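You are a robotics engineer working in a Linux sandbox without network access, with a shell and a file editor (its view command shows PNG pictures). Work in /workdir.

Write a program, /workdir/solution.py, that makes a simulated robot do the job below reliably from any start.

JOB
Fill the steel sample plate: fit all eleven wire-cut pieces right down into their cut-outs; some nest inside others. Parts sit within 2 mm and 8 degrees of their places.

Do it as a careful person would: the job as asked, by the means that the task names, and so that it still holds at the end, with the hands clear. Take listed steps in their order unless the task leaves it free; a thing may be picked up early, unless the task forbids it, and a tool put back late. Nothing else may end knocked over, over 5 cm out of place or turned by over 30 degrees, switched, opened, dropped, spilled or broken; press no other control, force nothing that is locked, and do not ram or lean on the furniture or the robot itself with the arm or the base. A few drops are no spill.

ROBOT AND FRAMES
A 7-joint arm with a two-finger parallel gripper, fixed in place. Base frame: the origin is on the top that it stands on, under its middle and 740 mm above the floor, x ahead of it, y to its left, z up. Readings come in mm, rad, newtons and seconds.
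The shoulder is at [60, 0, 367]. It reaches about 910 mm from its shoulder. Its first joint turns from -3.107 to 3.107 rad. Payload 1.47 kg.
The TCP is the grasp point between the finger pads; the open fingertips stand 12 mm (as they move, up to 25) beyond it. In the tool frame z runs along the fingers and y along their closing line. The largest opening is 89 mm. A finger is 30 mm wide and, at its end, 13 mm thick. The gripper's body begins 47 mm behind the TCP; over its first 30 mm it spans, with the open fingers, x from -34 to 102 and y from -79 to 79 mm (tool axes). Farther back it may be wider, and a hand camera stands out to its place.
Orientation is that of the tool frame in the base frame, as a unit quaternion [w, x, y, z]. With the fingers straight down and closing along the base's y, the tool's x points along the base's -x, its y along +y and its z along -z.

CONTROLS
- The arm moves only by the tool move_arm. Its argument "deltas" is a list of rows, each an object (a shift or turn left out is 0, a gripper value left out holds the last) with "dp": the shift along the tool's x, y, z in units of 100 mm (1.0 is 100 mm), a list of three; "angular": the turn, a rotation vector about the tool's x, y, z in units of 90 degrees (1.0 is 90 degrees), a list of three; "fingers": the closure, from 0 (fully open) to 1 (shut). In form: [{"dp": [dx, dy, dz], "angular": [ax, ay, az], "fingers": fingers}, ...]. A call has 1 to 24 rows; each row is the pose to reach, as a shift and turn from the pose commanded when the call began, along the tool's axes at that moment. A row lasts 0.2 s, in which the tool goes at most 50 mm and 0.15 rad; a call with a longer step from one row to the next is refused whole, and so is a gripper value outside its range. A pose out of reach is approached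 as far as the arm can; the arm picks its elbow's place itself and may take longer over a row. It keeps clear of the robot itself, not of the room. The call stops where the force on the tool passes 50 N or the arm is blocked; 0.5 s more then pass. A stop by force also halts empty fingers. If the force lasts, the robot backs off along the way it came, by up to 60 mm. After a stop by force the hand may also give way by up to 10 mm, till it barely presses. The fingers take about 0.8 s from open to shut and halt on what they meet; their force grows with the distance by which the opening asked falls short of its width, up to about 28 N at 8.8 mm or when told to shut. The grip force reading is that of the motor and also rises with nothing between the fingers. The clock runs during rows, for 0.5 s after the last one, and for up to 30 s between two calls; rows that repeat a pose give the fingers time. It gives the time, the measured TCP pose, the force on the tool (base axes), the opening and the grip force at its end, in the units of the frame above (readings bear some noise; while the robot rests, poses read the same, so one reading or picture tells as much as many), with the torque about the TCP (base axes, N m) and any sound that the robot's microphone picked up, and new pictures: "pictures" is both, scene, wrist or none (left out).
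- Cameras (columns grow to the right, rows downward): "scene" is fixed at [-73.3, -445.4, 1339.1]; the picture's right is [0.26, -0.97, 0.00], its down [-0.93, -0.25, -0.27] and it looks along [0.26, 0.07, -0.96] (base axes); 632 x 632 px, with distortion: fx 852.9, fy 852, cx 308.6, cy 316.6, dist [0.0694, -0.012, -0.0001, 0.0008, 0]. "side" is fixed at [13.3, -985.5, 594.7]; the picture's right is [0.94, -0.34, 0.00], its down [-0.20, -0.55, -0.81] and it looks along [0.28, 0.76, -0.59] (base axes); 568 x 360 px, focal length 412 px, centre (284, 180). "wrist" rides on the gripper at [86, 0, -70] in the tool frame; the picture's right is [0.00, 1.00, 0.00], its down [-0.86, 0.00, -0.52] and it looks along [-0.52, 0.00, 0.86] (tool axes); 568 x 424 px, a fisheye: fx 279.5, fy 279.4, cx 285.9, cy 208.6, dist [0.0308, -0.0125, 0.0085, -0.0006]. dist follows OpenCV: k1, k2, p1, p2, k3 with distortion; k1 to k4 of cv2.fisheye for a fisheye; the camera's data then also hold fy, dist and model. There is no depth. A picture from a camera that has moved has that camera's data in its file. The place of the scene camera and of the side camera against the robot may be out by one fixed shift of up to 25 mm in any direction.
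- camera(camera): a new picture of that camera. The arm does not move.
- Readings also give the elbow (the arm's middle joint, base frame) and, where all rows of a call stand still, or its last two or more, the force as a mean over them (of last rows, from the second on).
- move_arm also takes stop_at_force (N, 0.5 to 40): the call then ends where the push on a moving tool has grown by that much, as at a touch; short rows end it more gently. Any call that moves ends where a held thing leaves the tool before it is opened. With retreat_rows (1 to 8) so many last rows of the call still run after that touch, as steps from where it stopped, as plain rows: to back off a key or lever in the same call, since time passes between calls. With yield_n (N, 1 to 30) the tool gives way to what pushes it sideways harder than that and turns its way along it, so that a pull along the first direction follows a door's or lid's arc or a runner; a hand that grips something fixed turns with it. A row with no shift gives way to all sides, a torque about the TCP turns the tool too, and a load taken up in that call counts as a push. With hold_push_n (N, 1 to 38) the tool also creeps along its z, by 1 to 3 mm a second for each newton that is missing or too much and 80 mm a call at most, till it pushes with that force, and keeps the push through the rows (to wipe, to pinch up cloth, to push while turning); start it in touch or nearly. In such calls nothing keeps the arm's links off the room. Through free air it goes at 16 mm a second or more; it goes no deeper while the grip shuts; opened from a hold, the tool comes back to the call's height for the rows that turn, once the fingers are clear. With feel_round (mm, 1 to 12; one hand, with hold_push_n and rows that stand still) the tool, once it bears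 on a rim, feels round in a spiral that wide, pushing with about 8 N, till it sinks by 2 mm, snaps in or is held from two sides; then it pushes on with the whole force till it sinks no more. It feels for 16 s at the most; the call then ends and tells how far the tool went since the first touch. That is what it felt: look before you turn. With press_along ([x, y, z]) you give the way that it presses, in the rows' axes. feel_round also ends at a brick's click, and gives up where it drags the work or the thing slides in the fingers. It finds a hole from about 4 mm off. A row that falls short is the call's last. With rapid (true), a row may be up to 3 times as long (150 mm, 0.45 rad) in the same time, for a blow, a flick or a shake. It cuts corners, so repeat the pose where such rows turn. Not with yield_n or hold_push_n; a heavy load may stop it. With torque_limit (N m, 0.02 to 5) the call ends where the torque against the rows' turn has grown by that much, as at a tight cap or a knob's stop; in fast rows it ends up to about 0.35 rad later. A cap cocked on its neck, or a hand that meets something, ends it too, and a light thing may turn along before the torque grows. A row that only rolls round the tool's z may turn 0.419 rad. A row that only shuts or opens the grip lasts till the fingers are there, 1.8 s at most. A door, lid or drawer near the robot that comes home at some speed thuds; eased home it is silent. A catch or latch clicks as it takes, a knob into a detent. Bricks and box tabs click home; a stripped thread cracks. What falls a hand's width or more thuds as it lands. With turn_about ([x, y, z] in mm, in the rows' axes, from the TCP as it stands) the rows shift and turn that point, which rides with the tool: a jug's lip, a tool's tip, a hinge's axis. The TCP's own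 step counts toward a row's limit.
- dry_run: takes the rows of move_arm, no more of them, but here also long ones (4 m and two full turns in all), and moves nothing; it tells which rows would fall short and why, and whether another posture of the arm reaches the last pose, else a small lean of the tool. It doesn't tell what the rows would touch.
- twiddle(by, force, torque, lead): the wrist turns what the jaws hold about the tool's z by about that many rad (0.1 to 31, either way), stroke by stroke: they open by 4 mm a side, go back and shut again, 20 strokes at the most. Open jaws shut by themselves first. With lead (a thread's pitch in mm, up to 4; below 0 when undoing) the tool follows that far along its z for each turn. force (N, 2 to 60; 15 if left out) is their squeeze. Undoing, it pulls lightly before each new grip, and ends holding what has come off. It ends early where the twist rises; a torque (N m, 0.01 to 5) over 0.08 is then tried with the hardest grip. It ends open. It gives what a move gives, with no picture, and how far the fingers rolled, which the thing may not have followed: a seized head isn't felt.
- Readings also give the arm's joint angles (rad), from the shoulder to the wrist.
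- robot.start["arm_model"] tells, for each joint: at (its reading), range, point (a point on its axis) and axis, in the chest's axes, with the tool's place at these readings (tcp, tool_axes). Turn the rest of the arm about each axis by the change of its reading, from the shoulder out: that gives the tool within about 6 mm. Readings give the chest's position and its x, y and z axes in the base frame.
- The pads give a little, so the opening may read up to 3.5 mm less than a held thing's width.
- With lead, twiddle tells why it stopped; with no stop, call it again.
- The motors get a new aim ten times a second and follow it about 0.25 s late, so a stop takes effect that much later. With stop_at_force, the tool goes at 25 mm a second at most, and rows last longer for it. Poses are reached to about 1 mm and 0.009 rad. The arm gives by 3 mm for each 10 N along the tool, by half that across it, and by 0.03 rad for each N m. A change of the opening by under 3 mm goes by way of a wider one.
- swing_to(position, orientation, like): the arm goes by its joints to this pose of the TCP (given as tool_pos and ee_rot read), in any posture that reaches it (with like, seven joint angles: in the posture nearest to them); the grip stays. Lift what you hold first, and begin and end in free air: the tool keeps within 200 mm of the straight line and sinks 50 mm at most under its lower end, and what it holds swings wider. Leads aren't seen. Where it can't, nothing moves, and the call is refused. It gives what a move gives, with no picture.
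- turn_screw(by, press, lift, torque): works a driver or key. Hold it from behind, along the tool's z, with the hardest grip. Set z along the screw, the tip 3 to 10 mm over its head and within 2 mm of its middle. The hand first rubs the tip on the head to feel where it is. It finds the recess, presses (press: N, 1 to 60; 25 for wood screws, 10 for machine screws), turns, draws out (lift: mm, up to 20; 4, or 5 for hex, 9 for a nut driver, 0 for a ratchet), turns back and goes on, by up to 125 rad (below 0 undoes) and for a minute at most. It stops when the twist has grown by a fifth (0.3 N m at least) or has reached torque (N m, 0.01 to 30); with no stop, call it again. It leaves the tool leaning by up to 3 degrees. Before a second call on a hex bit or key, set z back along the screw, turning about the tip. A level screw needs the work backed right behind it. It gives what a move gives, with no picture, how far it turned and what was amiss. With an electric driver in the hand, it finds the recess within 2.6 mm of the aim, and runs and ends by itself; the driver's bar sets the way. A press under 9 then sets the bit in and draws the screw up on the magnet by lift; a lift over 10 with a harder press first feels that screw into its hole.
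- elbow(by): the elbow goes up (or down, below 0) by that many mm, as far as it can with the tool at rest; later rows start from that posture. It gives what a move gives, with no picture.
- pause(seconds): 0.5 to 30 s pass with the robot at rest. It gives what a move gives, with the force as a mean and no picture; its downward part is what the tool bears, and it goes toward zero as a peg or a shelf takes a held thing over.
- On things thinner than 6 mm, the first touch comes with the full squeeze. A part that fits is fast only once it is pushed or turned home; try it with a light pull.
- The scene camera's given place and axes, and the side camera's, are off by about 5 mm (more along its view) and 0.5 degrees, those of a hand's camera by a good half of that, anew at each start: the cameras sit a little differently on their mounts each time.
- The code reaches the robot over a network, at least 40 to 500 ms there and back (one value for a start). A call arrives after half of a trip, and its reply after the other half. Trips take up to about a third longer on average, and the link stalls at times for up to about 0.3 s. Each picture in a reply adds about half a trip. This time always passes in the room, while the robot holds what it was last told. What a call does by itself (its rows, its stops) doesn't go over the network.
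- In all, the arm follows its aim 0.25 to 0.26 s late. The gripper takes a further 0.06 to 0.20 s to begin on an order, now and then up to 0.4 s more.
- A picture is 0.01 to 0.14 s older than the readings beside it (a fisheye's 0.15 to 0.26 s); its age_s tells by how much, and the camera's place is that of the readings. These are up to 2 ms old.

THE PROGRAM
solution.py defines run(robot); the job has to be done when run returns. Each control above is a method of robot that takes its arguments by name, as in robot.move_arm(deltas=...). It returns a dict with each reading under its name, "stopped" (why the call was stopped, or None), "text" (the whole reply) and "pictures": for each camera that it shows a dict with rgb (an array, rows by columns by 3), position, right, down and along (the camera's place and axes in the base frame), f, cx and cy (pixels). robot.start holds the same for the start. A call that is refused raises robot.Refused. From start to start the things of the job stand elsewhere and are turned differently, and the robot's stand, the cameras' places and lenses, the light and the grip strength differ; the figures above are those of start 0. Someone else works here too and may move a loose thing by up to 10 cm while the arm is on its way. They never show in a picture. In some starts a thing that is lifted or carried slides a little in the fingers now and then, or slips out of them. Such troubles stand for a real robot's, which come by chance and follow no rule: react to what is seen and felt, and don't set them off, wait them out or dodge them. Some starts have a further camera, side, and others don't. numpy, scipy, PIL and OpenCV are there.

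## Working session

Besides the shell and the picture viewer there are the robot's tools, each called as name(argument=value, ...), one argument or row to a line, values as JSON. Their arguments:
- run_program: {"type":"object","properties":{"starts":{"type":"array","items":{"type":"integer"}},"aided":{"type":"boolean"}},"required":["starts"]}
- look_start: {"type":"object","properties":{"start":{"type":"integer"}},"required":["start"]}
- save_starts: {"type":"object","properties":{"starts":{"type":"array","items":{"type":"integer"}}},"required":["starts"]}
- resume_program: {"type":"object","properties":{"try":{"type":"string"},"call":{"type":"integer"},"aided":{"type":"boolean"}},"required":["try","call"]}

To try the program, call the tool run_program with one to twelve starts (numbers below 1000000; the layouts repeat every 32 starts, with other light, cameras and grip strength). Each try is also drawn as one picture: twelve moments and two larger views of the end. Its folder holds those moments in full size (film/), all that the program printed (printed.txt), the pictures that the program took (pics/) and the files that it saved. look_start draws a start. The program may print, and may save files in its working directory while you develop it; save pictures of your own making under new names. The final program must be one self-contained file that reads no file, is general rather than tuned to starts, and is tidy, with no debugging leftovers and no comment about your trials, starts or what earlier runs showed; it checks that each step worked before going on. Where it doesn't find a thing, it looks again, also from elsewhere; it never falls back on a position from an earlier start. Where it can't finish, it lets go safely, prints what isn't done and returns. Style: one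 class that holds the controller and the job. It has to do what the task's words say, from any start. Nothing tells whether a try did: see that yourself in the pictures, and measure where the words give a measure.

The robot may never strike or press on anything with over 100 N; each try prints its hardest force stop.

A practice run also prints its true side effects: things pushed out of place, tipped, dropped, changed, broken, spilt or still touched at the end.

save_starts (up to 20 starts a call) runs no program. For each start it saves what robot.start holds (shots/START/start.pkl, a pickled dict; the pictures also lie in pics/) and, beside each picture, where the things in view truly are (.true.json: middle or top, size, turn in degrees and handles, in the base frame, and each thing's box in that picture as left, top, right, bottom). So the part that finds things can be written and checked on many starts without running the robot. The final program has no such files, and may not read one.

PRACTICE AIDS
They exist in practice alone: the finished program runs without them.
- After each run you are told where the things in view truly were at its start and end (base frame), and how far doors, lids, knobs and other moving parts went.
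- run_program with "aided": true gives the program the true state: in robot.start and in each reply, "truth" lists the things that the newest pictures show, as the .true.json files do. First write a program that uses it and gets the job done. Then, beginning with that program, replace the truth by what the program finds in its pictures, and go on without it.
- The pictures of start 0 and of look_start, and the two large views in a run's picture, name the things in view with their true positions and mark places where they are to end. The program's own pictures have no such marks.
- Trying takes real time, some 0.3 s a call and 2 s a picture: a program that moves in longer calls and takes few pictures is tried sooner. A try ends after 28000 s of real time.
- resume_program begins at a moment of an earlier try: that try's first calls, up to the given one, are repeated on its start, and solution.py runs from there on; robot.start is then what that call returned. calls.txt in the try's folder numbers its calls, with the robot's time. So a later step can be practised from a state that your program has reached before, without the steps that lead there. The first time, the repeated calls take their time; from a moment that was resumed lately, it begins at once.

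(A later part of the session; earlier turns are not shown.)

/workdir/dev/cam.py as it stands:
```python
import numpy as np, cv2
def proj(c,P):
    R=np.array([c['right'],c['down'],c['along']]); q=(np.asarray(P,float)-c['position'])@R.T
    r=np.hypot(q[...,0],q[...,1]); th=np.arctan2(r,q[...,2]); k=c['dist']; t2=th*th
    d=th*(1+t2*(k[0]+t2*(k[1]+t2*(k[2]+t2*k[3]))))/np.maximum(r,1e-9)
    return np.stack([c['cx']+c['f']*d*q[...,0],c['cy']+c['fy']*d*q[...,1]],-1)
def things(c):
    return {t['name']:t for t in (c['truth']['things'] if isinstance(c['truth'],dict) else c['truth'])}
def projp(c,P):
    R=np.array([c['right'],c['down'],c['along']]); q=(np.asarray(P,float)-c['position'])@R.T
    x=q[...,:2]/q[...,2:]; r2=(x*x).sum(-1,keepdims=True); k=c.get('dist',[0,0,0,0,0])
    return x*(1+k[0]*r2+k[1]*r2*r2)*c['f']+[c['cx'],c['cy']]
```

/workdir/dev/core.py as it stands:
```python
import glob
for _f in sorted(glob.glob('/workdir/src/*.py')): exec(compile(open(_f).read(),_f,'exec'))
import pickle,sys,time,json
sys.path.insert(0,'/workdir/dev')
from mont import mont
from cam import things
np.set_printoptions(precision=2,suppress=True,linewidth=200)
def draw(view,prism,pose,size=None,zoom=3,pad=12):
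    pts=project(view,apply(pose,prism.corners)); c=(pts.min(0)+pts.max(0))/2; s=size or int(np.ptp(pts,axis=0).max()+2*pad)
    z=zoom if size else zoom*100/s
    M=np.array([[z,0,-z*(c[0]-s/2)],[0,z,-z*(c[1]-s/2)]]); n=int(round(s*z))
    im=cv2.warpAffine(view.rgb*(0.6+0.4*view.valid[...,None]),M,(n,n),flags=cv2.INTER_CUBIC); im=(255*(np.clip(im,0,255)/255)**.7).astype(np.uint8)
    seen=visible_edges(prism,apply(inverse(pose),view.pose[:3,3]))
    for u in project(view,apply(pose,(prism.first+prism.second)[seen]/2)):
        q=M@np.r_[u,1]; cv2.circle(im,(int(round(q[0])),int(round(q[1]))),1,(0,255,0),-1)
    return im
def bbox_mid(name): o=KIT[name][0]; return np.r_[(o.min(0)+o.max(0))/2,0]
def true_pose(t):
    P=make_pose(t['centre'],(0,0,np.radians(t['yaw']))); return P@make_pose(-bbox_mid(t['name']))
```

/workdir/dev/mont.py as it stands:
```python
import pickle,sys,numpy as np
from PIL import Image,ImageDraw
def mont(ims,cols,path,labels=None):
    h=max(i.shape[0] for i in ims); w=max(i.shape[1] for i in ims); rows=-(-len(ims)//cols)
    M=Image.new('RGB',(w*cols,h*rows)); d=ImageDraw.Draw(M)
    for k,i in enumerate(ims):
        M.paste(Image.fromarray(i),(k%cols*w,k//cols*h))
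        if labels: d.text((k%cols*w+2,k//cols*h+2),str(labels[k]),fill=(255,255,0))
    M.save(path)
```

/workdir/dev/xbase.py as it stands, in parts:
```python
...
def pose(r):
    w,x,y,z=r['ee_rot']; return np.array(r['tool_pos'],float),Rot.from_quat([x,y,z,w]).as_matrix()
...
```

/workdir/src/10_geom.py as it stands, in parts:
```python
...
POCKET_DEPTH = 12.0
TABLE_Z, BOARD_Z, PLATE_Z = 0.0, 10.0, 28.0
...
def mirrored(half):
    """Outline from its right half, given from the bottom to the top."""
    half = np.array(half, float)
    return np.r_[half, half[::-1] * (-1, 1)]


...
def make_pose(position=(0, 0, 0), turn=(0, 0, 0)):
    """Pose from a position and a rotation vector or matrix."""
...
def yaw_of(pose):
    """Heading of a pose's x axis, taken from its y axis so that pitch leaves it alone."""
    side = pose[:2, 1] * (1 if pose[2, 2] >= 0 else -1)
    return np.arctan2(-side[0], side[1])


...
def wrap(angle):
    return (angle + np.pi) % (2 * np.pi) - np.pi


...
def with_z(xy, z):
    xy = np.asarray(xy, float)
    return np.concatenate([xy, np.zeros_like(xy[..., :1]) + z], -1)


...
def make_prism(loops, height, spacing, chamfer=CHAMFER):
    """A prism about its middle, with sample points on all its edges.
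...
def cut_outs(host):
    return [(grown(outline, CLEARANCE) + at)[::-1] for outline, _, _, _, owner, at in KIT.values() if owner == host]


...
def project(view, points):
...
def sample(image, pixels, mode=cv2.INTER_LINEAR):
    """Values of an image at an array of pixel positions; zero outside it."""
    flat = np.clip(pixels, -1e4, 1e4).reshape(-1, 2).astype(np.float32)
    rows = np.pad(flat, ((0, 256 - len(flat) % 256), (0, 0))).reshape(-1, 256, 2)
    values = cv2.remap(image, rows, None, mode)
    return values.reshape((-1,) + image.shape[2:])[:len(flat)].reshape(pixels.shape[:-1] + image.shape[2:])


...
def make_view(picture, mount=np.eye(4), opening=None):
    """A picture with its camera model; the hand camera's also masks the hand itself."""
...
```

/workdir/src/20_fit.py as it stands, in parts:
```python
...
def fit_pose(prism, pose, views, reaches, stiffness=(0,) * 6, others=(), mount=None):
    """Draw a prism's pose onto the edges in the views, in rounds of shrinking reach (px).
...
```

```bash
cd /workdir && cat dev/xbase.py | head -70; cut -c1-200 runs/006_start0/printed.txt | head -70; python3 - <<'E'
import pickle,numpy as np
d=pickle.load(open('/workdir/shots/0/start.pkl','rb'))
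print(d.keys()); print(d['arm_model'])
E
```

```text
import numpy as np, pickle, time, os
from scipy.spatial.transform import Rotation as Rot
def pose(r):
    w,x,y,z=r['ee_rot']; return np.array(r['tool_pos'],float),Rot.from_quat([x,y,z,w]).as_matrix()
def down(yaw,tilt=0):
    c,s=np.cos(yaw),np.sin(yaw)
    return np.array([[c,s,0],[s,-c,0],[0,0,-1.]])@Rot.from_rotvec([0,tilt,0]).as_matrix()
def wrap(a): return (a+np.pi)%(2*np.pi)-np.pi
class X:
    def __init__(s,robot):
        s.robot=robot; s.r=robot.start; s.log=[]; s.t0=time.time(); s.cmd=pose(s.r)
    def split(s,p,R):
        az=np.arctan2(p[1],p[0]-60); yaw=np.arctan2(R[0,1],-R[1,1])
        return np.array([az,np.hypot(p[1],p[0]-60),p[2],wrap(az-yaw),*Rot.from_matrix(down(yaw).T@R).as_rotvec()])
    def join(s,q):
        return np.array([60+q[1]*np.cos(q[0]),q[1]*np.sin(q[0]),q[2]]),down(q[0]-q[3])@Rot.from_rotvec(q[4:]).as_matrix()
    def rows(s,poses,fingers=None,**kw):
        p0,R0=s.cmd
        rows=[{'dp':list(R0.T@(p-p0)/100),'angular':list(Rot.from_matrix(R0.T@R).as_rotvec()/(np.pi/2))} for p,R in poses]
        if fingers is not None:
            for q in rows: q['fingers']=fingers
        s.r=s.robot.move_arm(deltas=rows,**kw)
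        s.cmd=poses[-1]
        if s.r['stopped']: print('STOP',s.r['text']); s.cmd=pose(s.r)
    def go(s,p,R,fingers=None,pic=None,tag='',hold=0):
        p=np.array(p,float)
        a=s.split(*s.cmd); b=s.split(p,R); j7=s.r['joint angles'][6]; a[3]=j7+wrap(a[3]-j7)
        for n in range(1,200):
            P=[s.join(a+(b-a)*i/n) for i in range(n+1)]
            if all(np.linalg.norm(u[0]-v[0])<45 and Rot.from_matrix(u[1].T@v[1]).magnitude()<0.145 for u,v in zip(P,P[1:])): break
        P=P[1:]+[P[-1]]*hold
        for i in range(0,len(P),20): s.rows(P[i:i+20],fingers)
        p1,R1=pose(s.r)
        print(tag,'t',s.r['t'],'real %.1f'%(time.time()-s.t0),'err',np.round(p1-p,2),np.round(Rot.from_matrix(R1@R.T).as_rotvec(),4),s.r['joint angles'],'psi %.2f'%b[3],s.r['stopped'],s.r['width'],s.r['wrist_force'])
        if pic: s.shot(pic,tag)
    def shot(s,pic,tag):
        s.r=s.robot.pause(seconds=0.5)
        c=dict(s.robot.camera(camera=pic)); c['tag']=tag; c['prev']=s.r; s.log.append(c)
def truth(r):
    t=r['truth']; return {a['name']:a for a in (t['things'] if isinstance(t,dict) else t)}
from scipy.optimize import least_squares
def fk(M,q):
    R=np.eye(3); t=np.zeros(3)
    for a,p,q0,qi in zip(M['axis'],M['point'],M['at'],q):
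        a=np.array(a)/np.linalg.norm(a); p=np.array(p); Q=Rot.from_rotvec(a*(qi-q0)).as_matrix()
        t=R@(p-Q@p)+t; R=R@Q
    return R@M['tcp']+t+[0,0,367],R@np.array(M['tool_axes']).T
def ik(M,p,R):
    az=np.arctan2(p[1],p[0]-60); yaw=np.arctan2(R[0,1],-R[1,1])
    def f(q):
        a,B=fk(M,q); return np.r_[a-p,200*Rot.from_matrix(B@R.T).as_rotvec(),20*q[2]]
    return least_squares(f,[az,.5,0,2.2,0,.5,wrap(az-yaw)]).x
def swing(x,p,R,tag=''):
    p=np.array(p,float); q=ik(x.robot.start['arm_model'],p,R); a=Rot.from_matrix(R).as_quat()
    x.r=x.robot.swing_to(position=list(p),orientation=[a[3],a[0],a[1],a[2]],like=list(q)); x.cmd=(p,R); p1,R1=pose(x.r)
    print('swing',tag,'t',x.r['t'],'real %.1f'%(time.time()-x.t0),'err',np.round(p1-p,2),np.round(Rot.from_matrix(R1@R.T).as_rotvec(),4),x.r['joint angles'],np.round(q,2),x.r['stopped'])
swing  t 3.9 real 2.1 err [-0.1 -0.6 -0.1] [-0.0018  0.001   0.0011] [-1.082, 0.394, 0.002, 2.079, -0.003, 0.667, -0.08] [-1.08  0.39 -0.    2.08  0.    0.67 -0.08] None
t: 3.9
tool_pos: [299.9, -450.6, 149.9]
ee_rot: [0.001, 0.878, -0.479, 0.0]
wrist_force: [-0.4, 0.7, 0.3]
wrist_torque: [0.01, -0.03, -0.01]
width: 88.7
grasp_force: 0.1
joint angles: [-1.082, 0.394, 0.002, 2.079, -0.003, 0.667, -0.08]
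elbow: [135.6, -139.1, 616.1]
chest position: [-0.1, -0.0, 366.9]
chest axes: [[1.0, 0.0, 0.0], [0.0, 1.0, 0.0], [0.0, 0.0, 1.0]]
swing  t 7.1 real 4.6 err [-0.4  0.5 -0.2] [-0.0038 -0.0051 -0.0013] [0.394, -0.339, 0.005, 2.986, -0.009, 0.49, -2.093] [ 0.39 -0.34 -0.    2.98  0.    0.5  -2.11] None
swing  t 13.1 real 8.5 err [-0.2  0.   0. ] [ 0.0043  0.0013 -0.0015] [-1.016, 0.396, -0.066, 2.077, 0.044, 0.674, 2.388] [-1.08  0.39  0.    2.08  0.    0.67  2.42] None
swing  t 16.9 real 11.3 err [0.4 0.1 0.2] [0.0019 0.0035 0.0011] [-1.157, 0.468, 0.005, 2.152, -0.01, 0.525, -0.145] [-1.15  0.47  0.    2.15  0.    0.52 -0.15] None
 t 18.1 real 12.1 err [-0.3  0.3  1.1] [0.0019 0.0035 0.0011] [-1.154, 0.567, 0.002, 2.138, -0.007, 0.438, -0.148] psi -0.15 None 88.7 [0.5, -0.5, -0.1]
(0, 0, 0) t 19.0 real 12.6 err [-0.4  0.4  1. ] [0.001  0.0018 0.0011] [-1.154, 0.567, 0.002, 2.14, -0.007, 0.438, -0.148] psi -0.15 None 88.7 [0.2, -0.2, -0.4]
(0, 0, 0) t 20.0 real 14.0 err [-0.4  0.4  1. ] [0.001  0.0018 0.0011] [-1.154, 0.567, 0.002, 2.14, -0.007, 0.438, -0.148] psi -0.15 None 88.7 [0.4, 0.4, 0.5]
(0.3, 0, 0) t 20.9 real 14.7 err [-0.9  0.5 -0.1] [0.001  0.0018 0.0011] [-1.154, 0.571, 0.0, 2.138, -0.007, 0.435, -0.148] psi -0.15 None 88.7 [-0.2, 0.8, 0.0]
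(0.3, 0, 0) t 21.9 real 15.3 err [-1.  -0.4 -0.2] [0.0019 0.0035 0.0011] [-1.154, 0.572, 0.0, 2.135, -0.007, 0.438, -0.148] psi -0.15 None 88.7 [0.4, -0.2, -0.4]
(0.3, 0, 0) t 22.9 real 15.8 err [-0.2 -0.2 -0.1] [0.001  0.0018 0.0011] [-1.152, 0.572, 0.0, 2.133, -0.007, 0.438, -0.147] psi -0.15 None 88.7 [0.0, -0.6, -0.5]
(0.3, 0, 0) t 23.8 real 16.5 err [ 0.5  0.  -0.2] [0.001  0.0018 0.0011] [-1.15, 0.572, 0.0, 2.133, -0.007, 0.438, -0.145] psi -0.15 None 88.7 [0.1, -0.6, 0.1]
(-0.3, 0, 0) t 24.8 real 17.2 err [ 0.7  0.  -0.2] [0.001  0.0018 0.0011] [-1.15, 0.572, 0.0, 2.133, -0.007, 0.438, -0.145] psi -0.15 None 88.7 [-0.1, -0.5, 0.6]
(-0.3, 0, 0) t 25.7 real 18.3 err [ 1.   0.  -0.2] [0.001  0.0018 0.0011] [-1.15, 0.572, 0.0, 2.133, -0.007, 0.438, -0.145] psi -0.15 None 88.7 [0.5, 0.1, -0.4]
(-0.3, 0, 0) t 26.6 real 18.9 err [ 0.4 -0.4 -0.1] [0.001  0.0018 0.0011] [-1.152, 0.572, 0.0, 2.133, -0.007, 0.438, -0.147] psi -0.15 None 88.7 [-0.2, -0.1, -0.4]
(0, 0.5, 0) t 27.7 real 19.5 err [ 0.2  0.2 -0.2] [0.001  0.0018 0.0011] [-1.152, 0.571, 0.0, 2.138, -0.007, 0.435, -0.147] psi -0.15 None 88.7 [-0.4, 1.3, 0.0]
(0, 0.5, 0) t 28.6 real 20.1 err [ 0.2 -0.3 -0.2] [0.001  0.0018 0.0011] [-1.152, 0.571, 0.0, 2.138, -0.007, 0.435, -0.147] psi -0.15 None 88.7 [-0.3, 0.7, -0.3]
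(0, -0.5, 0) t 29.5 real 20.7 err [0.1 0.2 0.9] [0.001  0.0018 0.0011] [-1.152, 0.569, 0.0, 2.138, -0.007, 0.438, -0.147] psi -0.15 None 88.7 [-0.6, 1.4, 0.5]
(0, -0.5, 0) t 30.6 real 21.5 err [ 0.4 -0.3 -0.2] [0.0019 0.0035 0.0011] [-1.152, 0.574, 0.0, 2.133, -0.007, 0.436, -0.147] psi -0.15 None 88.7 [-0.6, 0.1, 0.4]
(0, 0, -3) t 31.5 real 22.7 err [ 0.4 -0.5  0.6] [0.001  0.0018 0.0011] [-1.152, 0.579, 0.0, 2.131, -0.007, 0.433, -0.147] psi -0.15 None 88.7 [0.0, 0.5, 0.8]
(0, 0, -3) t 32.5 real 23.4 err [0.2 0.4 0.3] [0.0019 0.0035 0.0011] [-1.15, 0.586, 0.0, 2.133, -0.007, 0.424, -0.147] psi -0.15 None 88.7 [0.1, 0.4, 0.1]
(0, 0, 3) t 33.4 real 24.0 err [ 0.6  0.3 -0.5] [0.001  0.0018 0.0011] [-1.15, 0.581, 0.0, 2.135, -0.005, 0.429, -0.147] psi -0.15 None 88.7 [0.4, -0.2, 1.0]
(0, 0, 3) t 34.4 real 24.6 err [ 0.4 -0.1  0.2] [0.001  0.0018 0.0011] [-1.15, 0.571, 0.0, 2.135, -0.005, 0.438, -0.147] psi -0.15 None 88.7 [-0.2, 0.1, 0.7]
yaw0.004 t 35.4 real 25.3 err [-0.4 -0.4  0.1] [ 0.001   0.0018 -0.0029] [-1.152, 0.571, 0.0, 2.136, -0.005, 0.436, -0.148] psi -0.16 None 88.7 [1.0, 0.4, 0.0]
yaw0.008 t 36.4 real 26.1 err [-0.4 -0.3  0.1] [0.001  0.0018 0.0021] [-1.154, 0.571, 0.002, 2.136, -0.007, 0.436, -0.157] psi -0.16 None 88.7 [-0.2, -0.4, 0.6]
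yaw0.012 t 37.4 real 27.2 err [-0.4 -0.3  0.1] [ 0.0009  0.0018 -0.0019] [-1.154, 0.571, 0.002, 2.136, -0.007, 0.436, -0.155] psi -0.16 None 88.7 [1.0, -0.8, 0.8]
yaw0.008 t 38.4 real 27.8 err [-0.4 -0.3  0.1] [0.001  0.0018 0.0021] [-1.154, 0.571, 0.002, 2.136, -0.007, 0.436, -0.155] psi -0.16 None 88.7 [0.9, 0.7, -0.1]
yaw0.004 t 39.4 real 28.4 err [-0.4 -0.3  0. ] [ 0.001   0.0018 -0.0029] [-1.152, 0.571, 0.0, 2.136, -0.005, 0.436, -0.148] psi -0.16 None 88.7 [0.0, 0.2, 0.0]
yaw0 t 40.3 real 29.1 err [-0.4 -0.3  0. ] [0.001  0.0018 0.0011] [-1.152, 0.571, 0.0, 2.136, -0.005, 0.436, -0.148] psi -0.15 None 88.7 [-0.2, 0.7, 0.5]
t: 44.1
tool_pos: [259.9, -450.3, 60.0]
ee_rot: [0.0, 0.878, -0.479, -0.001]
wrist_force: [-1.0, 0.0, 0.0]
mean force: [0.19, 0.17, -0.05]
wrist_torque: [-0.03, 0.02, -0.02]
width: 88.7
grasp_force: 0.1
joint angles: [-1.152, 0.571, 0.0, 2.136, -0.005, 0.436, -0.148]
elbow: [143.4, -185.2, 584.1]
chest position: [-0.1, -0.0, 366.9]
chest axes: [[1.0, 0.0, 0.0], [0.0, 1.0, 0.0], [0.0, 0.0, 1.0]]
 t 46.0 real 33.0 err [-0.2  0.3  0.5] [0.001  0.0018 0.0011] [-1.15, 0.618, -0.002, 2.126, -0.003, 0.4, -0.15] psi -0.15 None 88.7 [-0.5, -0.2, 0.3]
STOP t: 50.7
tool_pos: [259.8, -449.6, 40.3]
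ee_rot: [0.0, 0.878, -0.479, -0.002]
wrist_force: [-0.3, -0.5, -0.2]
wrist_torque: [-0.01, 0.0, -0.01]
width: 88.7
grasp_force: 0.1
joint angles: [-1.152, 0.625, -0.002, 2.124, -0.003, 0.396, -0.152]
elbow: [145.3, -194.0, 571.0]
joints allow a turn about the tool's z of: [4.014, -3.665]
chest position: [-0.1, -0.0, 366.9]
chest axes: [[1.0, 0.0, 0.0], [0.0, 1.0, 0.0], [0.0, 0.0, 1.0]]
stopped in row 4: the force on the tool changed by as much as was asked; the commanded pose now lies on the row's line, as far along as the tool got
touch 0 88.7 [259.8, -449.6, 40.3] [-0.3, -0.5, -0.2]
    [259.8, -449.7, 40.3] [0.5, 0.9, -0.2]
 t 54.4 real 42.9 err [ 3.8 -1.3  5.7] [ 0.0067 -0.0128  0.0011] [-1.168, 0.611, 0.017, 2.117, 0.012, 0.414, -0.166] psi -0.15 None 63.2 [1.4, 4.0, 10.0]
STOP t: 57.8
tool_pos: [263.8, -451.6, 47.9]
dict_keys(['stopped', 'text', 't', 'tool_pos', 'ee_rot', 'wrist_force', 'wrist_torque', 'width', 'grasp_force', 'joint angles', 'elbow', 'chest position', 'chest axes', 'pictures', 'arm_model'])
{'at': [-0.82414, 0.13003, 0.29025, 2.1129, -0.04835, 0.90408, 2.63562], 'range': [[-3.05433, 3.05433], [-2.02458, 2.05949], [-3.05433, 3.05433], [-0.05236, 3.15905], [-3.05433, 3.05433], [-1.65806, 3.10669], [-3.05433, 3.05433]], 'point': [[60.0, 0.0, 0.0], [60.0, 0.0, 0.0], [85.8, -27.9, 290.6], [130.7, -54.3, 284.0], [406.2, -211.5, 133.2], [406.2, -211.5, 133.2], [472.6, -248.4, 36.2]], 'axis': [[0.0, 0.0, 1.0], [0.734, 0.6792, 0.0], [0.0881, -0.0952, 0.9916], [0.5105, 0.8591, 0.0371], [0.6873, -0.3817, -0.6181], [0.4849, 0.8746, -0.0009], [-0.0001, -0.001, -1.0]], 'slides': [False, False, False, False, False, False, False], 'tcp': [472.6, -248.6, -113.6], 'tool_axes': [[-1.0, 0.0003, 0.0001], [0.0003, 1.0, -0.001], [-0.0001, -0.001, -1.0]]}
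```

```bash
cd /workdir && python3 - <<'E'
import sys; sys.path.insert(0,'dev')
from core import *
ims=[]
for s in range(32):
    d=pickle.load(open(f'shots/{s}/start.pkl','rb')); p=d['pictures']['scene']
    print(s,d['tool_pos'],np.round(p['position']),np.round(p['along'],2),p['rgb'].shape,round(p['f']),list(d['pictures']))
    ims.append(cv2.resize(p['rgb'],(240,240),interpolation=cv2.INTER_AREA))
mont(ims,8,'pics/a.png',list(range(32)))
E
```

```text
0 [472.7, -248.8, 253.4] [ -73. -445. 1339.] [ 0.26  0.07 -0.96] (632, 632, 3) 853 ['scene', 'wrist', 'side']
1 [284.4, 311.0, 343.3] [-19. 320. 954.] [ 0.34 -0.06 -0.94] (632, 632, 3) 555 ['scene', 'wrist', 'side']
2 [463.8, 264.9, 309.1] [ 253. -264. 1009.] [-0.11  0.19 -0.98] (632, 632, 3) 625 ['scene', 'wrist', 'side']
3 [466.1, 260.7, 300.3] [  47.  217. 1050.] [ 0.14  0.06 -0.99] (632, 632, 3) 599 ['scene', 'wrist', 'side']
4 [455.8, -82.2, 349.7] [ 209. -152. 1011.] [ 0.05  0.09 -0.99] (632, 632, 3) 670 ['scene', 'wrist', 'side']
5 [331.7, -307.2, 340.7] [  16. -325. 1051.] [ 0.18 -0.01 -0.98] (632, 632, 3) 649 ['scene', 'wrist', 'side']
6 [473.4, -23.5, 342.3] [ 304. -181. 1381.] [ 0.04  0.17 -0.98] (632, 632, 3) 736 ['scene', 'wrist', 'side']
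7 [153.3, 494.9, 251.3] [401.  13. 995.] [-0.2   0.24 -0.95] (632, 632, 3) 686 ['scene', 'wrist', 'side']
8 [205.6, 399.3, 307.6] [ 260. -108. 1034.] [-0.07  0.21 -0.98] (632, 632, 3) 667 ['scene', 'wrist', 'side']
9 [180.2, 458.9, 338.8] [539.  93. 954.] [-0.35  0.05 -0.94] (632, 632, 3) 548 ['scene', 'wrist', 'side']
10 [374.1, -249.4, 251.8] [ 458. -268. 1361.] [-0.22  0.15 -0.96] (632, 632, 3) 853 ['scene', 'wrist', 'side']
11 [462.3, 22.2, 331.2] [ 188.  302. 1076.] [ 0.05 -0.05 -1.  ] (632, 632, 3) 607 ['scene', 'wrist', 'side']
12 [457.2, 70.7, 304.5] [ 296.  308. 1001.] [-0.13 -0.26 -0.96] (632, 632, 3) 678 ['scene', 'wrist', 'side']
13 [437.0, -194.3, 306.3] [ 597.  150. 1017.] [-0.18 -0.2  -0.96] (632, 632, 3) 624 ['scene', 'wrist', 'side']
14 [408.8, 216.9, 324.4] [ 506. -229. 1020.] [-0.1   0.24 -0.97] (632, 632, 3) 680 ['scene', 'wrist', 'side']
15 [324.6, 290.1, 302.8] [ 641.  364. 1333.] [-0.27 -0.11 -0.96] (632, 632, 3) 853 ['scene', 'wrist', 'side']
16 [446.7, 292.6, 298.5] [ 494.  485. 1351.] [-0.14 -0.24 -0.96] (632, 632, 3) 853 ['scene', 'wrist', 'side']
17 [476.9, -188.8, 255.0] [  96. -382. 1008.] [ 0.15  0.23 -0.96] (632, 632, 3) 640 ['scene', 'wrist', 'side']
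18 [459.2, 55.3, 337.3] [ 252.  350. 1052.] [-0.02 -0.14 -0.99] (632, 632, 3) 506 ['scene', 'wrist', 'side']
19 [139.9, 491.6, 316.6] [ 556.  266. 1055.] [-0.24 -0.04 -0.97] (632, 632, 3) 619 ['scene', 'wrist', 'side']
20 [105.1, 437.5, 326.9] [ 454.   90. 1072.] [-0.12  0.2  -0.97] (632, 632, 3) 611 ['scene', 'wrist', 'side']
21 [270.8, 273.4, 321.4] [ 475. -202.  996.] [-0.05  0.18 -0.98] (632, 632, 3) 666 ['scene', 'wrist', 'side']
22 [281.5, 380.9, 346.4] [ 458. -204.  970.] [-0.18  0.28 -0.94] (632, 632, 3) 602 ['scene', 'wrist', 'side']
23 [127.8, -399.4, 325.7] [ 351. -250. 1044.] [-0.12 -0.13 -0.98] (632, 632, 3) 736 ['scene', 'wrist', 'side']
24 [478.8, -168.1, 267.8] [ 493.  -90. 1393.] [-0.02  0.02 -1.  ] (632, 632, 3) 853 ['scene', 'wrist', 'side']
25 [365.4, -304.5, 323.7] [ 274.   85. 1050.] [ 0.05 -0.13 -0.99] (632, 632, 3) 621 ['scene', 'wrist', 'side']
26 [484.8, 224.4, 249.4] [ 500. -176. 1077.] [-0.1   0.06 -0.99] (632, 632, 3) 689 ['scene', 'wrist', 'side']
27 [285.4, -243.9, 303.0] [ 592. -291.  975.] [-0.38 -0.09 -0.92] (632, 632, 3) 718 ['scene', 'wrist', 'side']
28 [459.1, -60.5, 271.8] [ 157. -334.  977.] [ 0.08  0.29 -0.95] (632, 632, 3) 667 ['scene', 'wrist', 'side']
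29 [449.4, -1.7, 336.2] [ 626.   69. 1374.] [-0.22 -0.1  -0.97] (632, 632, 3) 770 ['scene', 'wrist', 'side']
30 [399.8, 223.8, 344.9] [ 234. -268. 1016.] [-0.09  0.23 -0.97] (632, 632, 3) 630 ['scene', 'wrist', 'side']
31 [526.7, -89.7, 257.6] [ 251. -486. 1048.] [ 0.02  0.17 -0.98] (632, 632, 3) 684 ['scene', 'wrist', 'side']
```

View /workdir/pics/a.png

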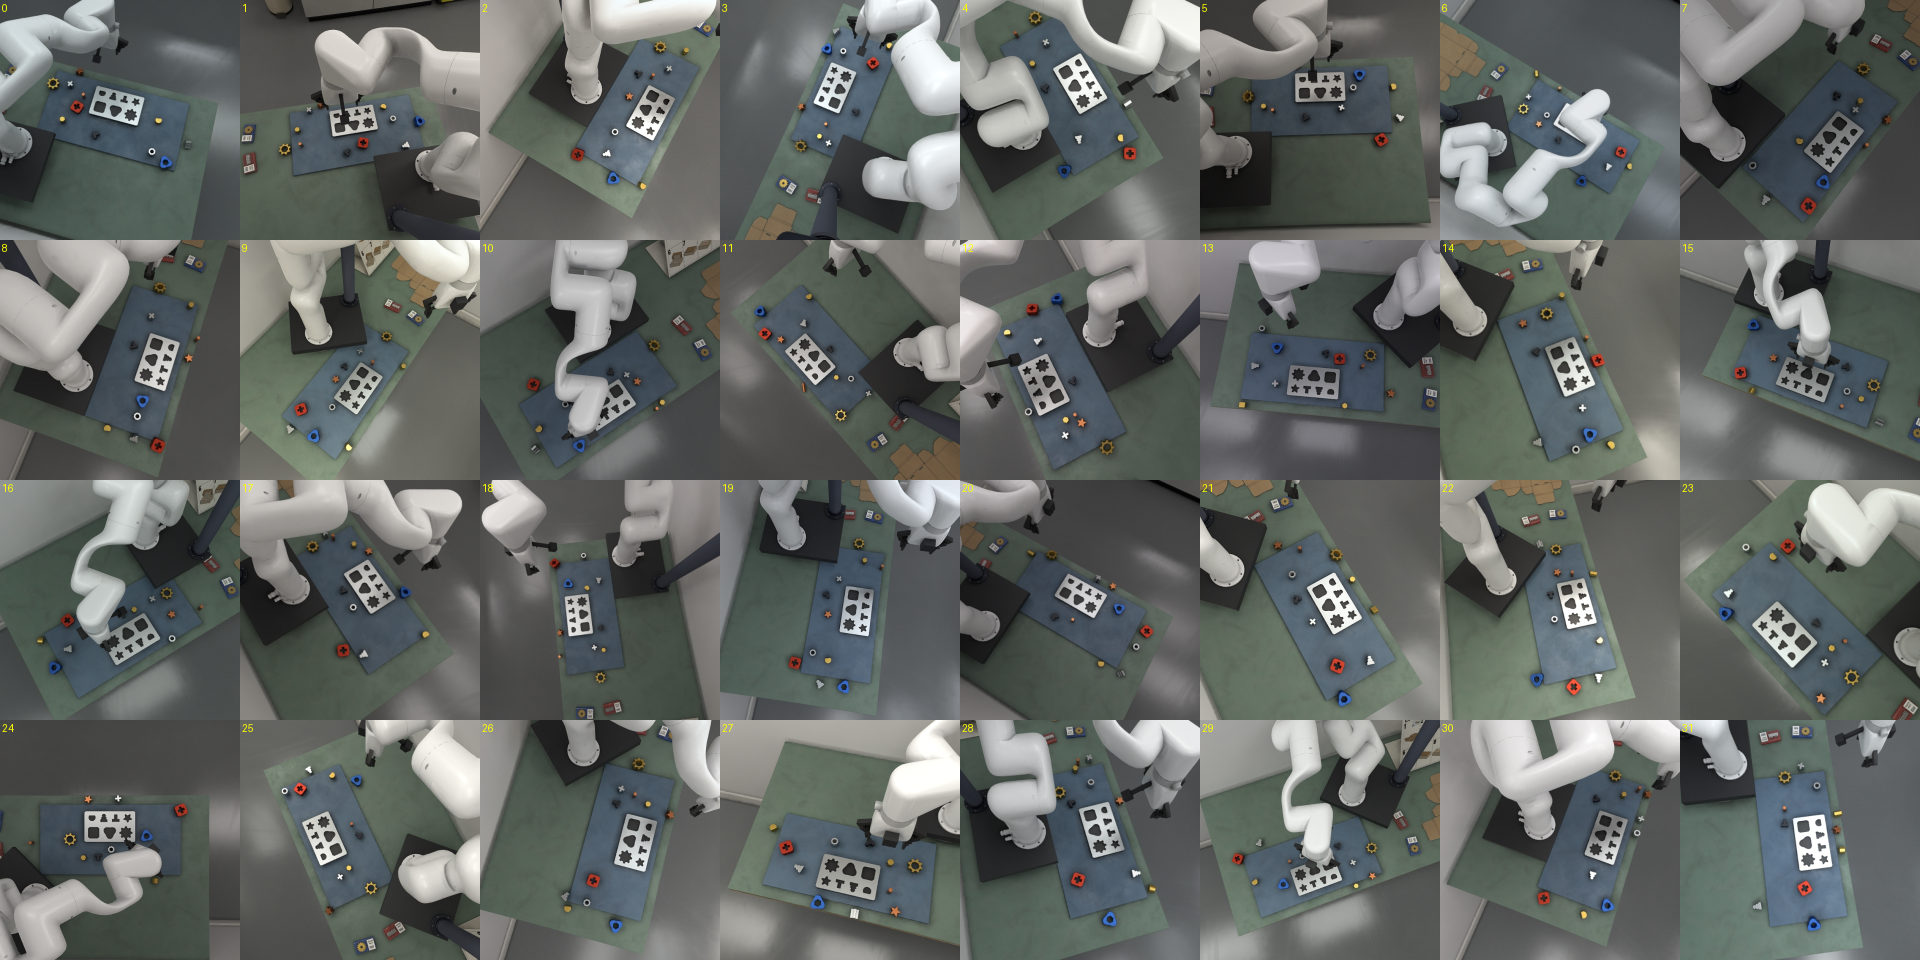

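```bash
cd /workdir && cat > src/30_find.py <<'E'
# ---------------------------------------------------------------- searching

PLATE = make_prism([mirrored([(102.5, -65), (107.5, -60), (107.5, 60), (102.5, 65)])] + cut_outs("plate"),
                   POCKET_DEPTH, 4)
FLAT = (0, 0, 1e6, 1e12, 1e12, 0)       # stiffness of a pose that only slides and turns on its support


def ground_grid(low, high, step):
    """Points (x, y) of a map with rows along y and columns along x."""
    return np.stack(np.meshgrid(*(np.arange(a, b + step / 2, step) for a, b in zip(low, high))), -1)


def find_plate(view, step=2.5):
    """Best match of the plate's hole pattern in a picture: its pose and the correlation."""
    grid = ground_grid((-300, -850), (900, 850), step)
    pixels = project(view, with_z(grid, PLATE_Z))
    grey = np.log(ndimage.gaussian_filter(view.rgb.mean(2), 0.6) + 15)
    ortho = np.where(sample(view.valid, pixels, cv2.INTER_NEAREST) > 0, sample(grey, pixels), grey.mean())
    ortho = np.float32(ortho - ndimage.gaussian_filter(ortho, 15 / step))
    half = int(135 / step)
    best = (0.0, None)
    for yaw in np.radians(np.arange(0, 360, 3)):
        drawing = np.zeros((2 * half + 1,) * 2, np.uint8)
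        turn = make_pose(turn=(0, 0, yaw))[:2, :2]
        loops = [np.int32(16 * (loop @ turn.T / step + half)) for loop in PLATE.loops]
        drawing = np.float32(cv2.fillPoly(drawing, loops, 255, cv2.LINE_AA, 4))
        drawing = ndimage.gaussian_filter(drawing, 0.7) - ndimage.gaussian_filter(drawing, 15 / step)
        _, score, _, (column, row) = cv2.minMaxLoc(
            cv2.matchTemplate(ortho + np.float32(0.02) * (np.indices(ortho.shape).sum(0) % 2).astype(np.float32),
                              drawing, cv2.TM_CCOEFF_NORMED))
        if score > best[0]:
            best = (score, make_pose((*grid[row + half, column + half], PLATE_Z - POCKET_DEPTH / 2), (0, 0, yaw)))
    return best[1], best[0]


E
cat > dev/t2.py <<'E'
from core import *
for s in range(40):
    d=pickle.load(open(f'shots/{s}/start.pkl','rb'))
    T={}
    for f in glob.glob(f'/workdir/shots/{s}/pics/*.true.json'):
        for x in json.load(open(f))['things']: T[x['name']]=x
    t=time.time(); v=make_view(d['pictures']['scene']); P,sc=find_plate(v)
    tp=T.get('sample plate',{'centre':[0,0,0],'yaw':0})
    r=fit_pose(PLATE,P,[v],(4,3,2),FLAT)
    print(s,'%.2f'%sc,P[:2,3]-tp['centre'][:2],'%.1f'%np.degrees(wrap(yaw_of(P)-np.radians(tp['yaw']))),'|',r.pose[:2,3]-tp['centre'][:2],'%.1f'%np.degrees(wrap(yaw_of(r.pose)-np.radians(tp['yaw']))),'q%.2f %.1fs'%(r.quality,time.time()-t))
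E
python3 dev/t2.py
```

```text
0 0.86 [12.5  0. ] 0.0 | [12.84  0.82] -0.1 q0.69 2.0s
1 0.63 [-10.   12.5] 0.0 | [-11.72  11.64] 0.2 q0.65 2.1s
2 0.76 [-12.5   2.5] 0.0 | [-14.3    2.59] 0.2 q0.75 2.0s
3 0.85 [-5.  12.5] 0.0 | [-4.21 11.97] 0.2 q0.84 2.7s
4 0.79 [ 10. -10.] 0.0 | [ 8.57 -9.96] 0.2 q0.80 2.1s
5 0.74 [ 17.5 -17.5] 0.0 | [ 18.37 -17.57] -0.1 q0.67 2.2s
6 0.38 [-15.   6.] 0.0 | [-15.45   6.35] 0.1 q0.35 2.2s
7 0.80 [17.5 20. ] 0.0 | [17.34 19.59] -0.2 q0.80 1.9s
8 0.83 [  5.  -12.5] 0.0 | [  4.44 -12.43] -0.2 q0.81 1.9s
9 0.78 [322.5 132.5] 135.0 | [322.32 132.67] 135.6 q0.76 1.9s
10 0.52 [ -2.5 -10. ] 0.0 | [ -2.6  -10.46] -0.1 q0.56 1.9s
11 0.76 [330. 340.] -180.0 | [330.51 339.51] 179.8 q0.82 1.9s
12 0.77 [-15.   -7.5] 0.0 | [-14.95  -8.04] -0.1 q0.71 1.9s
13 0.82 [20. -4.] 0.0 | [19.51 -3.65] -0.8 q0.86 2.0s
14 0.84 [-15.  11.] 0.0 | [-14.36  10.94] -0.3 q0.87 2.0s
15 0.72 [-2.5  7.5] 0.0 | [-3.33  7.35] 0.2 q0.82 2.0s
16 0.69 [  5.  -12.5] 0.0 | [  3.53 -11.53] -0.2 q0.83 2.0s
17 0.81 [-5.  12.5] 0.0 | [-5.1  12.26] -0.3 q0.72 2.1s
18 0.87 [5. 0.] 0.0 | [6.05 0.49] 0.1 q0.99 2.9s
19 0.78 [  7.5 -15. ] 0.0 | [  7.15 -14.83] 0.3 q0.88 2.1s
20 0.84 [-2.5  2.5] 0.0 | [-3.07  3.29] 0.0 q0.82 2.0s
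21 0.81 [487.5 -12.5] 135.0 | [488.25 -12.78] 135.2 q0.87 2.0s
22 0.82 [-11.5   7.5] 0.0 | [-12.36   6.55] -0.3 q0.74 2.0s
23 0.84 [10.  5.] 0.0 | [9.15 6.2 ] 0.4 q0.97 2.5s
24 0.79 [10.   3.5] 0.0 | [8.87 2.63] -0.1 q0.96 2.0s
25 0.80 [ -5. -14.] 0.0 | [ -5.98 -13.43] 0.1 q0.75 2.0s
26 0.83 [ 5. 11.] 0.0 | [ 5.15 12.27] 0.3 q0.90 2.9s
27 0.73 [-5. 20.] 0.0 | [-5.48 19.61] -0.3 q0.60 3.2s
28 0.81 [5.  7.5] 0.0 | [3.4  8.12] -0.1 q0.72 2.8s
29 0.63 [ -2.5 -16.5] 0.0 | [ -1.74 -15.79] 0.4 q0.77 2.0s
30 0.79 [  0.  -12.5] 0.0 | [  0.46 -11.64] 0.1 q0.73 2.6s
31 0.83 [-2.5 10. ] 0.0 | [-2.68 10.67] 0.2 q0.90 2.0s
32 0.81 [2.5 0. ] 0.0 | [1.45 0.22] -0.3 q0.63 2.2s
33 0.76 [-12.5 -12.5] 0.0 | [-13.24 -11.46] -0.1 q0.66 2.2s
34 0.72 [27.5 -2.5] 0.0 | [29.43 -2.9 ] -0.1 q0.50 2.0s
35 0.39 [250.  367.5] -174.0 | [249.26 367.95] -176.2 q0.04 2.0s
36 0.79 [ 2.5 -2.5] 0.0 | [ 2.92 -0.74] -0.9 q0.78 1.9s
37 0.83 [ 322.5 -325. ] 90.0 | [ 323.46 -324.46] 89.7 q1.00 2.0s
38 0.85 [-15.  -4.] 0.0 | [-14.8   -3.29] 0.0 q0.94 2.1s
39 0.86 [-7.5 12.5] 0.0 | [-6.92 12.78] 0.3 q0.99 2.0s
```

```bash
cd /workdir && grep -o "^.*psi [-0-9.]*" runs/005_start0/printed.txt | sed -e 's/real.*\] \[\([-0-9., ]*\)\] psi/ [\1] psi/' | cut -c1-140 | head -70
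```

```text
 t 1.3  [-0.918, 0.138, 0.195, 2.274, -0.038, 0.733, 2.445] psi 2.42
plate t 2.4  [-0.984, 0.089, 0.11, 2.382, -0.016, 0.67, 2.416] psi 2.40
plate t 5.3  [-0.935, 0.422, 0.126, 2.246, -0.117, 0.48, 2.56] psi 2.47
plate t 9.8  [-1.203, 0.096, 0.321, 2.382, -0.044, 0.668, 1.023] psi 1.00
plate t 12.7  [-1.126, 0.295, 0.319, 2.484, -0.239, 0.389, 1.278] psi 1.10
plate t 17.4  [-1.501, 0.11, 0.625, 2.381, -0.098, 0.672, -0.529] psi -0.60
plate t 20.4  [-1.466, 0.283, 0.457, 2.534, -0.332, 0.372, -0.435] psi -0.67
plate t 25.2  [-1.81, 0.157, 0.932, 2.37, -0.197, 0.686, -2.059] psi -2.20
plate t 28.2  [-1.656, 0.511, 0.661, 2.253, -0.599, 0.557, -1.861] psi -2.29
plate t 31.2  [-1.637, 0.714, 0.508, 2.019, -0.628, 0.569, -1.868] psi -2.29
plate t 35.9  [-1.344, 0.466, 0.199, 2.384, -0.281, 0.311, -0.473] psi -0.68
plate t 40.6  [-0.792, 0.494, -0.098, 2.316, 0.147, 0.34, 1.007] psi 1.11
plate t 43.4  [-0.728, 0.415, -0.086, 2.468, 0.143, 0.262, 1.021] psi 1.13
plate t 48.1  [-1.314, 0.391, 0.204, 2.529, -0.342, 0.241, -0.435] psi -0.69
plate t 52.9  [-1.637, 0.63, 0.524, 2.185, -0.684, 0.49, -1.817] psi -2.30
plate t 55.7  [-1.613, 0.553, 0.525, 2.332, -0.73, 0.412, -1.78] psi -2.31
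plate t 60.4  [-1.264, 0.319, 0.194, 2.672, -0.354, 0.166, -0.433] psi -0.70
plate t 65.1  [-0.668, 0.342, -0.059, 2.615, 0.126, 0.187, 1.04] psi 1.14
plate t 67.8  [-0.583, 0.283, -0.038, 2.742, 0.119, 0.119, 1.066] psi 1.16
plate t 72.6  [-1.223, 0.267, 0.197, 2.779, -0.469, 0.119, -0.368] psi -0.71
plate t 77.3  [-1.597, 0.496, 0.553, 2.452, -0.782, 0.358, -1.749] psi -2.32
plate t 80.5  [-1.504, 0.805, 0.524, 1.864, -0.634, 0.651, -1.874] psi -2.29
plate t 85.2  [-1.262, 0.536, 0.237, 2.253, -0.318, 0.38, -0.443] psi -0.67
plate t 89.9  [-0.73, 0.56, -0.073, 2.18, 0.093, 0.408, 1.044] psi 1.11
plate t 92.6  [-0.667, 0.48, -0.061, 2.334, 0.086, 0.33, 1.052] psi 1.11
plate t 97.4  [-1.229, 0.466, 0.244, 2.391, -0.356, 0.312, -0.414] psi -0.68
plate t 102.2  [-1.517, 0.726, 0.559, 2.028, -0.689, 0.585, -1.824] psi -2.30
plate t 104.9  [-1.497, 0.646, 0.569, 2.18, -0.728, 0.511, -1.787] psi -2.30
plate t 109.7  [-1.203, 0.403, 0.262, 2.52, -0.403, 0.25, -0.393] psi -0.69
plate t 114.4  [-0.628, 0.419, -0.017, 2.463, 0.024, 0.258, 1.108] psi 1.12
plate t 117.1  [-0.543, 0.363, -0.005, 2.581, 0.007, 0.195, 1.138] psi 1.14
plate t 122.0  [-1.124, 0.347, 0.25, 2.63, -0.435, 0.19, -0.37] psi -0.70
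plate t 126.8  [-1.468, 0.595, 0.59, 2.288, -0.777, 0.461, -1.754] psi -2.31
tee piece t 130.2  [-1.965, 0.311, 0.576, 2.615, -0.578, 0.307, -2.019] psi -2.45
tee piece t 134.3  [-1.688, 0.157, 0.415, 2.826, -0.363, 0.183, -0.881] psi -1.14
tee piece t 138.6  [-1.496, 0.012, 0.346, 3.047, -0.035, 0.08, 0.023] psi 0.00
tee piece t 142.6  [-1.288, 0.147, 0.164, 2.829, -0.129, 0.173, 1.241] psi 1.14
tee piece t 147.1  [-0.953, 0.248, -0.033, 2.644, 0.033, 0.248, 2.421] psi 2.45
hexagon t 150.7  [-0.6, 0.026, 0.101, 3.012, -0.066, 0.103, 2.555] psi 2.51
hexagon t 156.0  [0.154, -0.105, -1.145, 3.122, -1.021, 0.112, 1.82] psi 1.17
hexagon t 159.8  [0.337, -0.525, -1.593, 3.115, -1.55, 0.522, 1.759] psi 0.00
hexagon t 164.2  [0.276, -0.892, -1.716, 2.985, -1.593, 0.88, 0.445] psi -1.17
hexagon t 167.8  [0.284, -0.82, -1.712, 2.974, -1.557, 0.812, 0.309] psi -2.51
square block t 173.0  [0.812, -0.998, -1.831, 2.601, -1.452, 0.96, -1.497] psi -2.46
square block t 177.2  [0.747, -0.899, -1.791, 2.789, -1.497, 0.874, -0.166] psi -1.15
square block t 181.2  [0.522, -0.817, -1.716, 2.997, -1.58, 0.806, 0.969] psi 0.00
square block t 185.3  [0.859, -0.859, -1.796, 2.787, -1.475, 0.836, 2.129] psi 1.15
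square block t 189.5  [1.67, -0.337, -2.32, 2.677, -0.827, 0.337, 3.065] psi 2.46
round pin t 192.3  [1.805, -0.435, -2.361, 2.503, -0.775, 0.438, 3.004] psi 2.44
round pin t 196.4  [1.386, -0.408, -2.122, 2.681, -0.991, 0.415, 1.852] psi 1.14
round pin t 200.3  [0.981, -0.407, -1.871, 2.859, -1.208, 0.415, 0.845] psi 0.00
round pin t 204.2  [1.075, -0.688, -1.92, 2.641, -1.269, 0.672, -0.264] psi -1.14
round pin t 208.5  [1.086, -0.894, -1.923, 2.442, -1.302, 0.857, -1.559] psi -2.44
cross t 211.6  [1.311, -0.93, -1.913, 2.442, -1.335, 0.888, -1.545] psi -2.44
cross t 215.7  [1.302, -0.752, -1.909, 2.635, -1.335, 0.726, -0.216] psi -1.14
cross t 219.7  [1.18, -0.527, -1.85, 2.841, -1.323, 0.525, 0.922] psi 0.00
cross t 223.6  [1.532, -0.525, -2.047, 2.656, -1.145, 0.511, 1.958] psi 1.14
cross t 227.7  [1.997, -0.476, -2.327, 2.498, -0.871, 0.456, 3.074] psi 2.44
gear t 230.7  [2.213, -0.389, -2.339, 2.606, -0.838, 0.379, 3.065] psi 2.45
gear t 234.8  [1.812, -0.342, -2.129, 2.777, -1.023, 0.335, 1.88] psi 1.15
gear t 238.8  [1.332, -0.307, -1.819, 2.958, -1.239, 0.316, 0.85] psi 0.00
gear t 242.7  [1.457, -0.614, -1.906, 2.737, -1.297, 0.6, -0.248] psi -1.15
gear t 246.9  [1.47, -0.826, -1.92, 2.548, -1.326, 0.794, -1.539] psi -2.45
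star t 250.0  [1.578, -0.944, -2.019, 2.196, -1.21, 0.894, -1.62] psi -2.41
star t 254.2  [1.616, -0.73, -2.079, 2.402, -1.148, 0.696, -0.33] psi -1.13
star t 258.2  [1.634, -0.464, -2.152, 2.635, -1.042, 0.449, 0.754] psi 0.00
star t 262.4  [1.967, -0.501, -2.363, 2.442, -0.84, 0.473, 1.744] psi 1.13
star t 266.5  [2.346, -0.532, -2.602, 2.258, -0.588, 0.49, 2.841] psi 2.41
flatted disc t 271.3  [1.852, -0.895, -2.81, 1.51, -0.358, 0.801, 2.592] psi 2.38
flatted disc t 275.4  [1.522, -0.824, -2.552, 1.777, -0.651, 0.744, 1.534] psi 1.12
```

```bash
cd /workdir && python3 - <<'E'
import sys; sys.path.insert(0,'dev')
from core import *
ims=[]
print(np.unique(np.round([pickle.load(open(f'shots/{s}/start.pkl','rb'))['chest position'] for s in range(40)],0),axis=0))
for s,cam in ((7,'scene'),(7,'side'),(1,'side'),(15,'side'),(13,'side'),(9,'scene'),(10,'side'),(18,'side')):
    d=pickle.load(open(f'shots/{s}/start.pkl','rb')); v=make_view(d['pictures'][cam])
    T={}
    for f in glob.glob(f'/workdir/shots/{s}/pics/*.true.json'):
        for x in json.load(open(f))['things']: T[x['name']]=x
    c=project(v,np.array([90.,30,50])); z=2.0
    M=np.array([[z,0,240-z*c[0]],[0,z,240-z*c[1]]]); im=cv2.warpAffine(v.rgb,M,(480,480),flags=cv2.INTER_CUBIC); im=(255*(np.clip(im,0,255)/255)**.6).astype(np.uint8)
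    for zz,col in ((100,(0,255,0)),(0,(255,0,0))):
        u=project(v,np.array([(-132,-128,zz),(137,-128,zz),(137,212,zz),(-132,212,zz)],float)); u=u*z+M[:,2]
        cv2.polylines(im,[np.int32(u)],True,col,1)
    ims.append(im)
mont(ims,4,'pics/a.png')
E
```

```text
[[ -0.  -0. 367.]]
```

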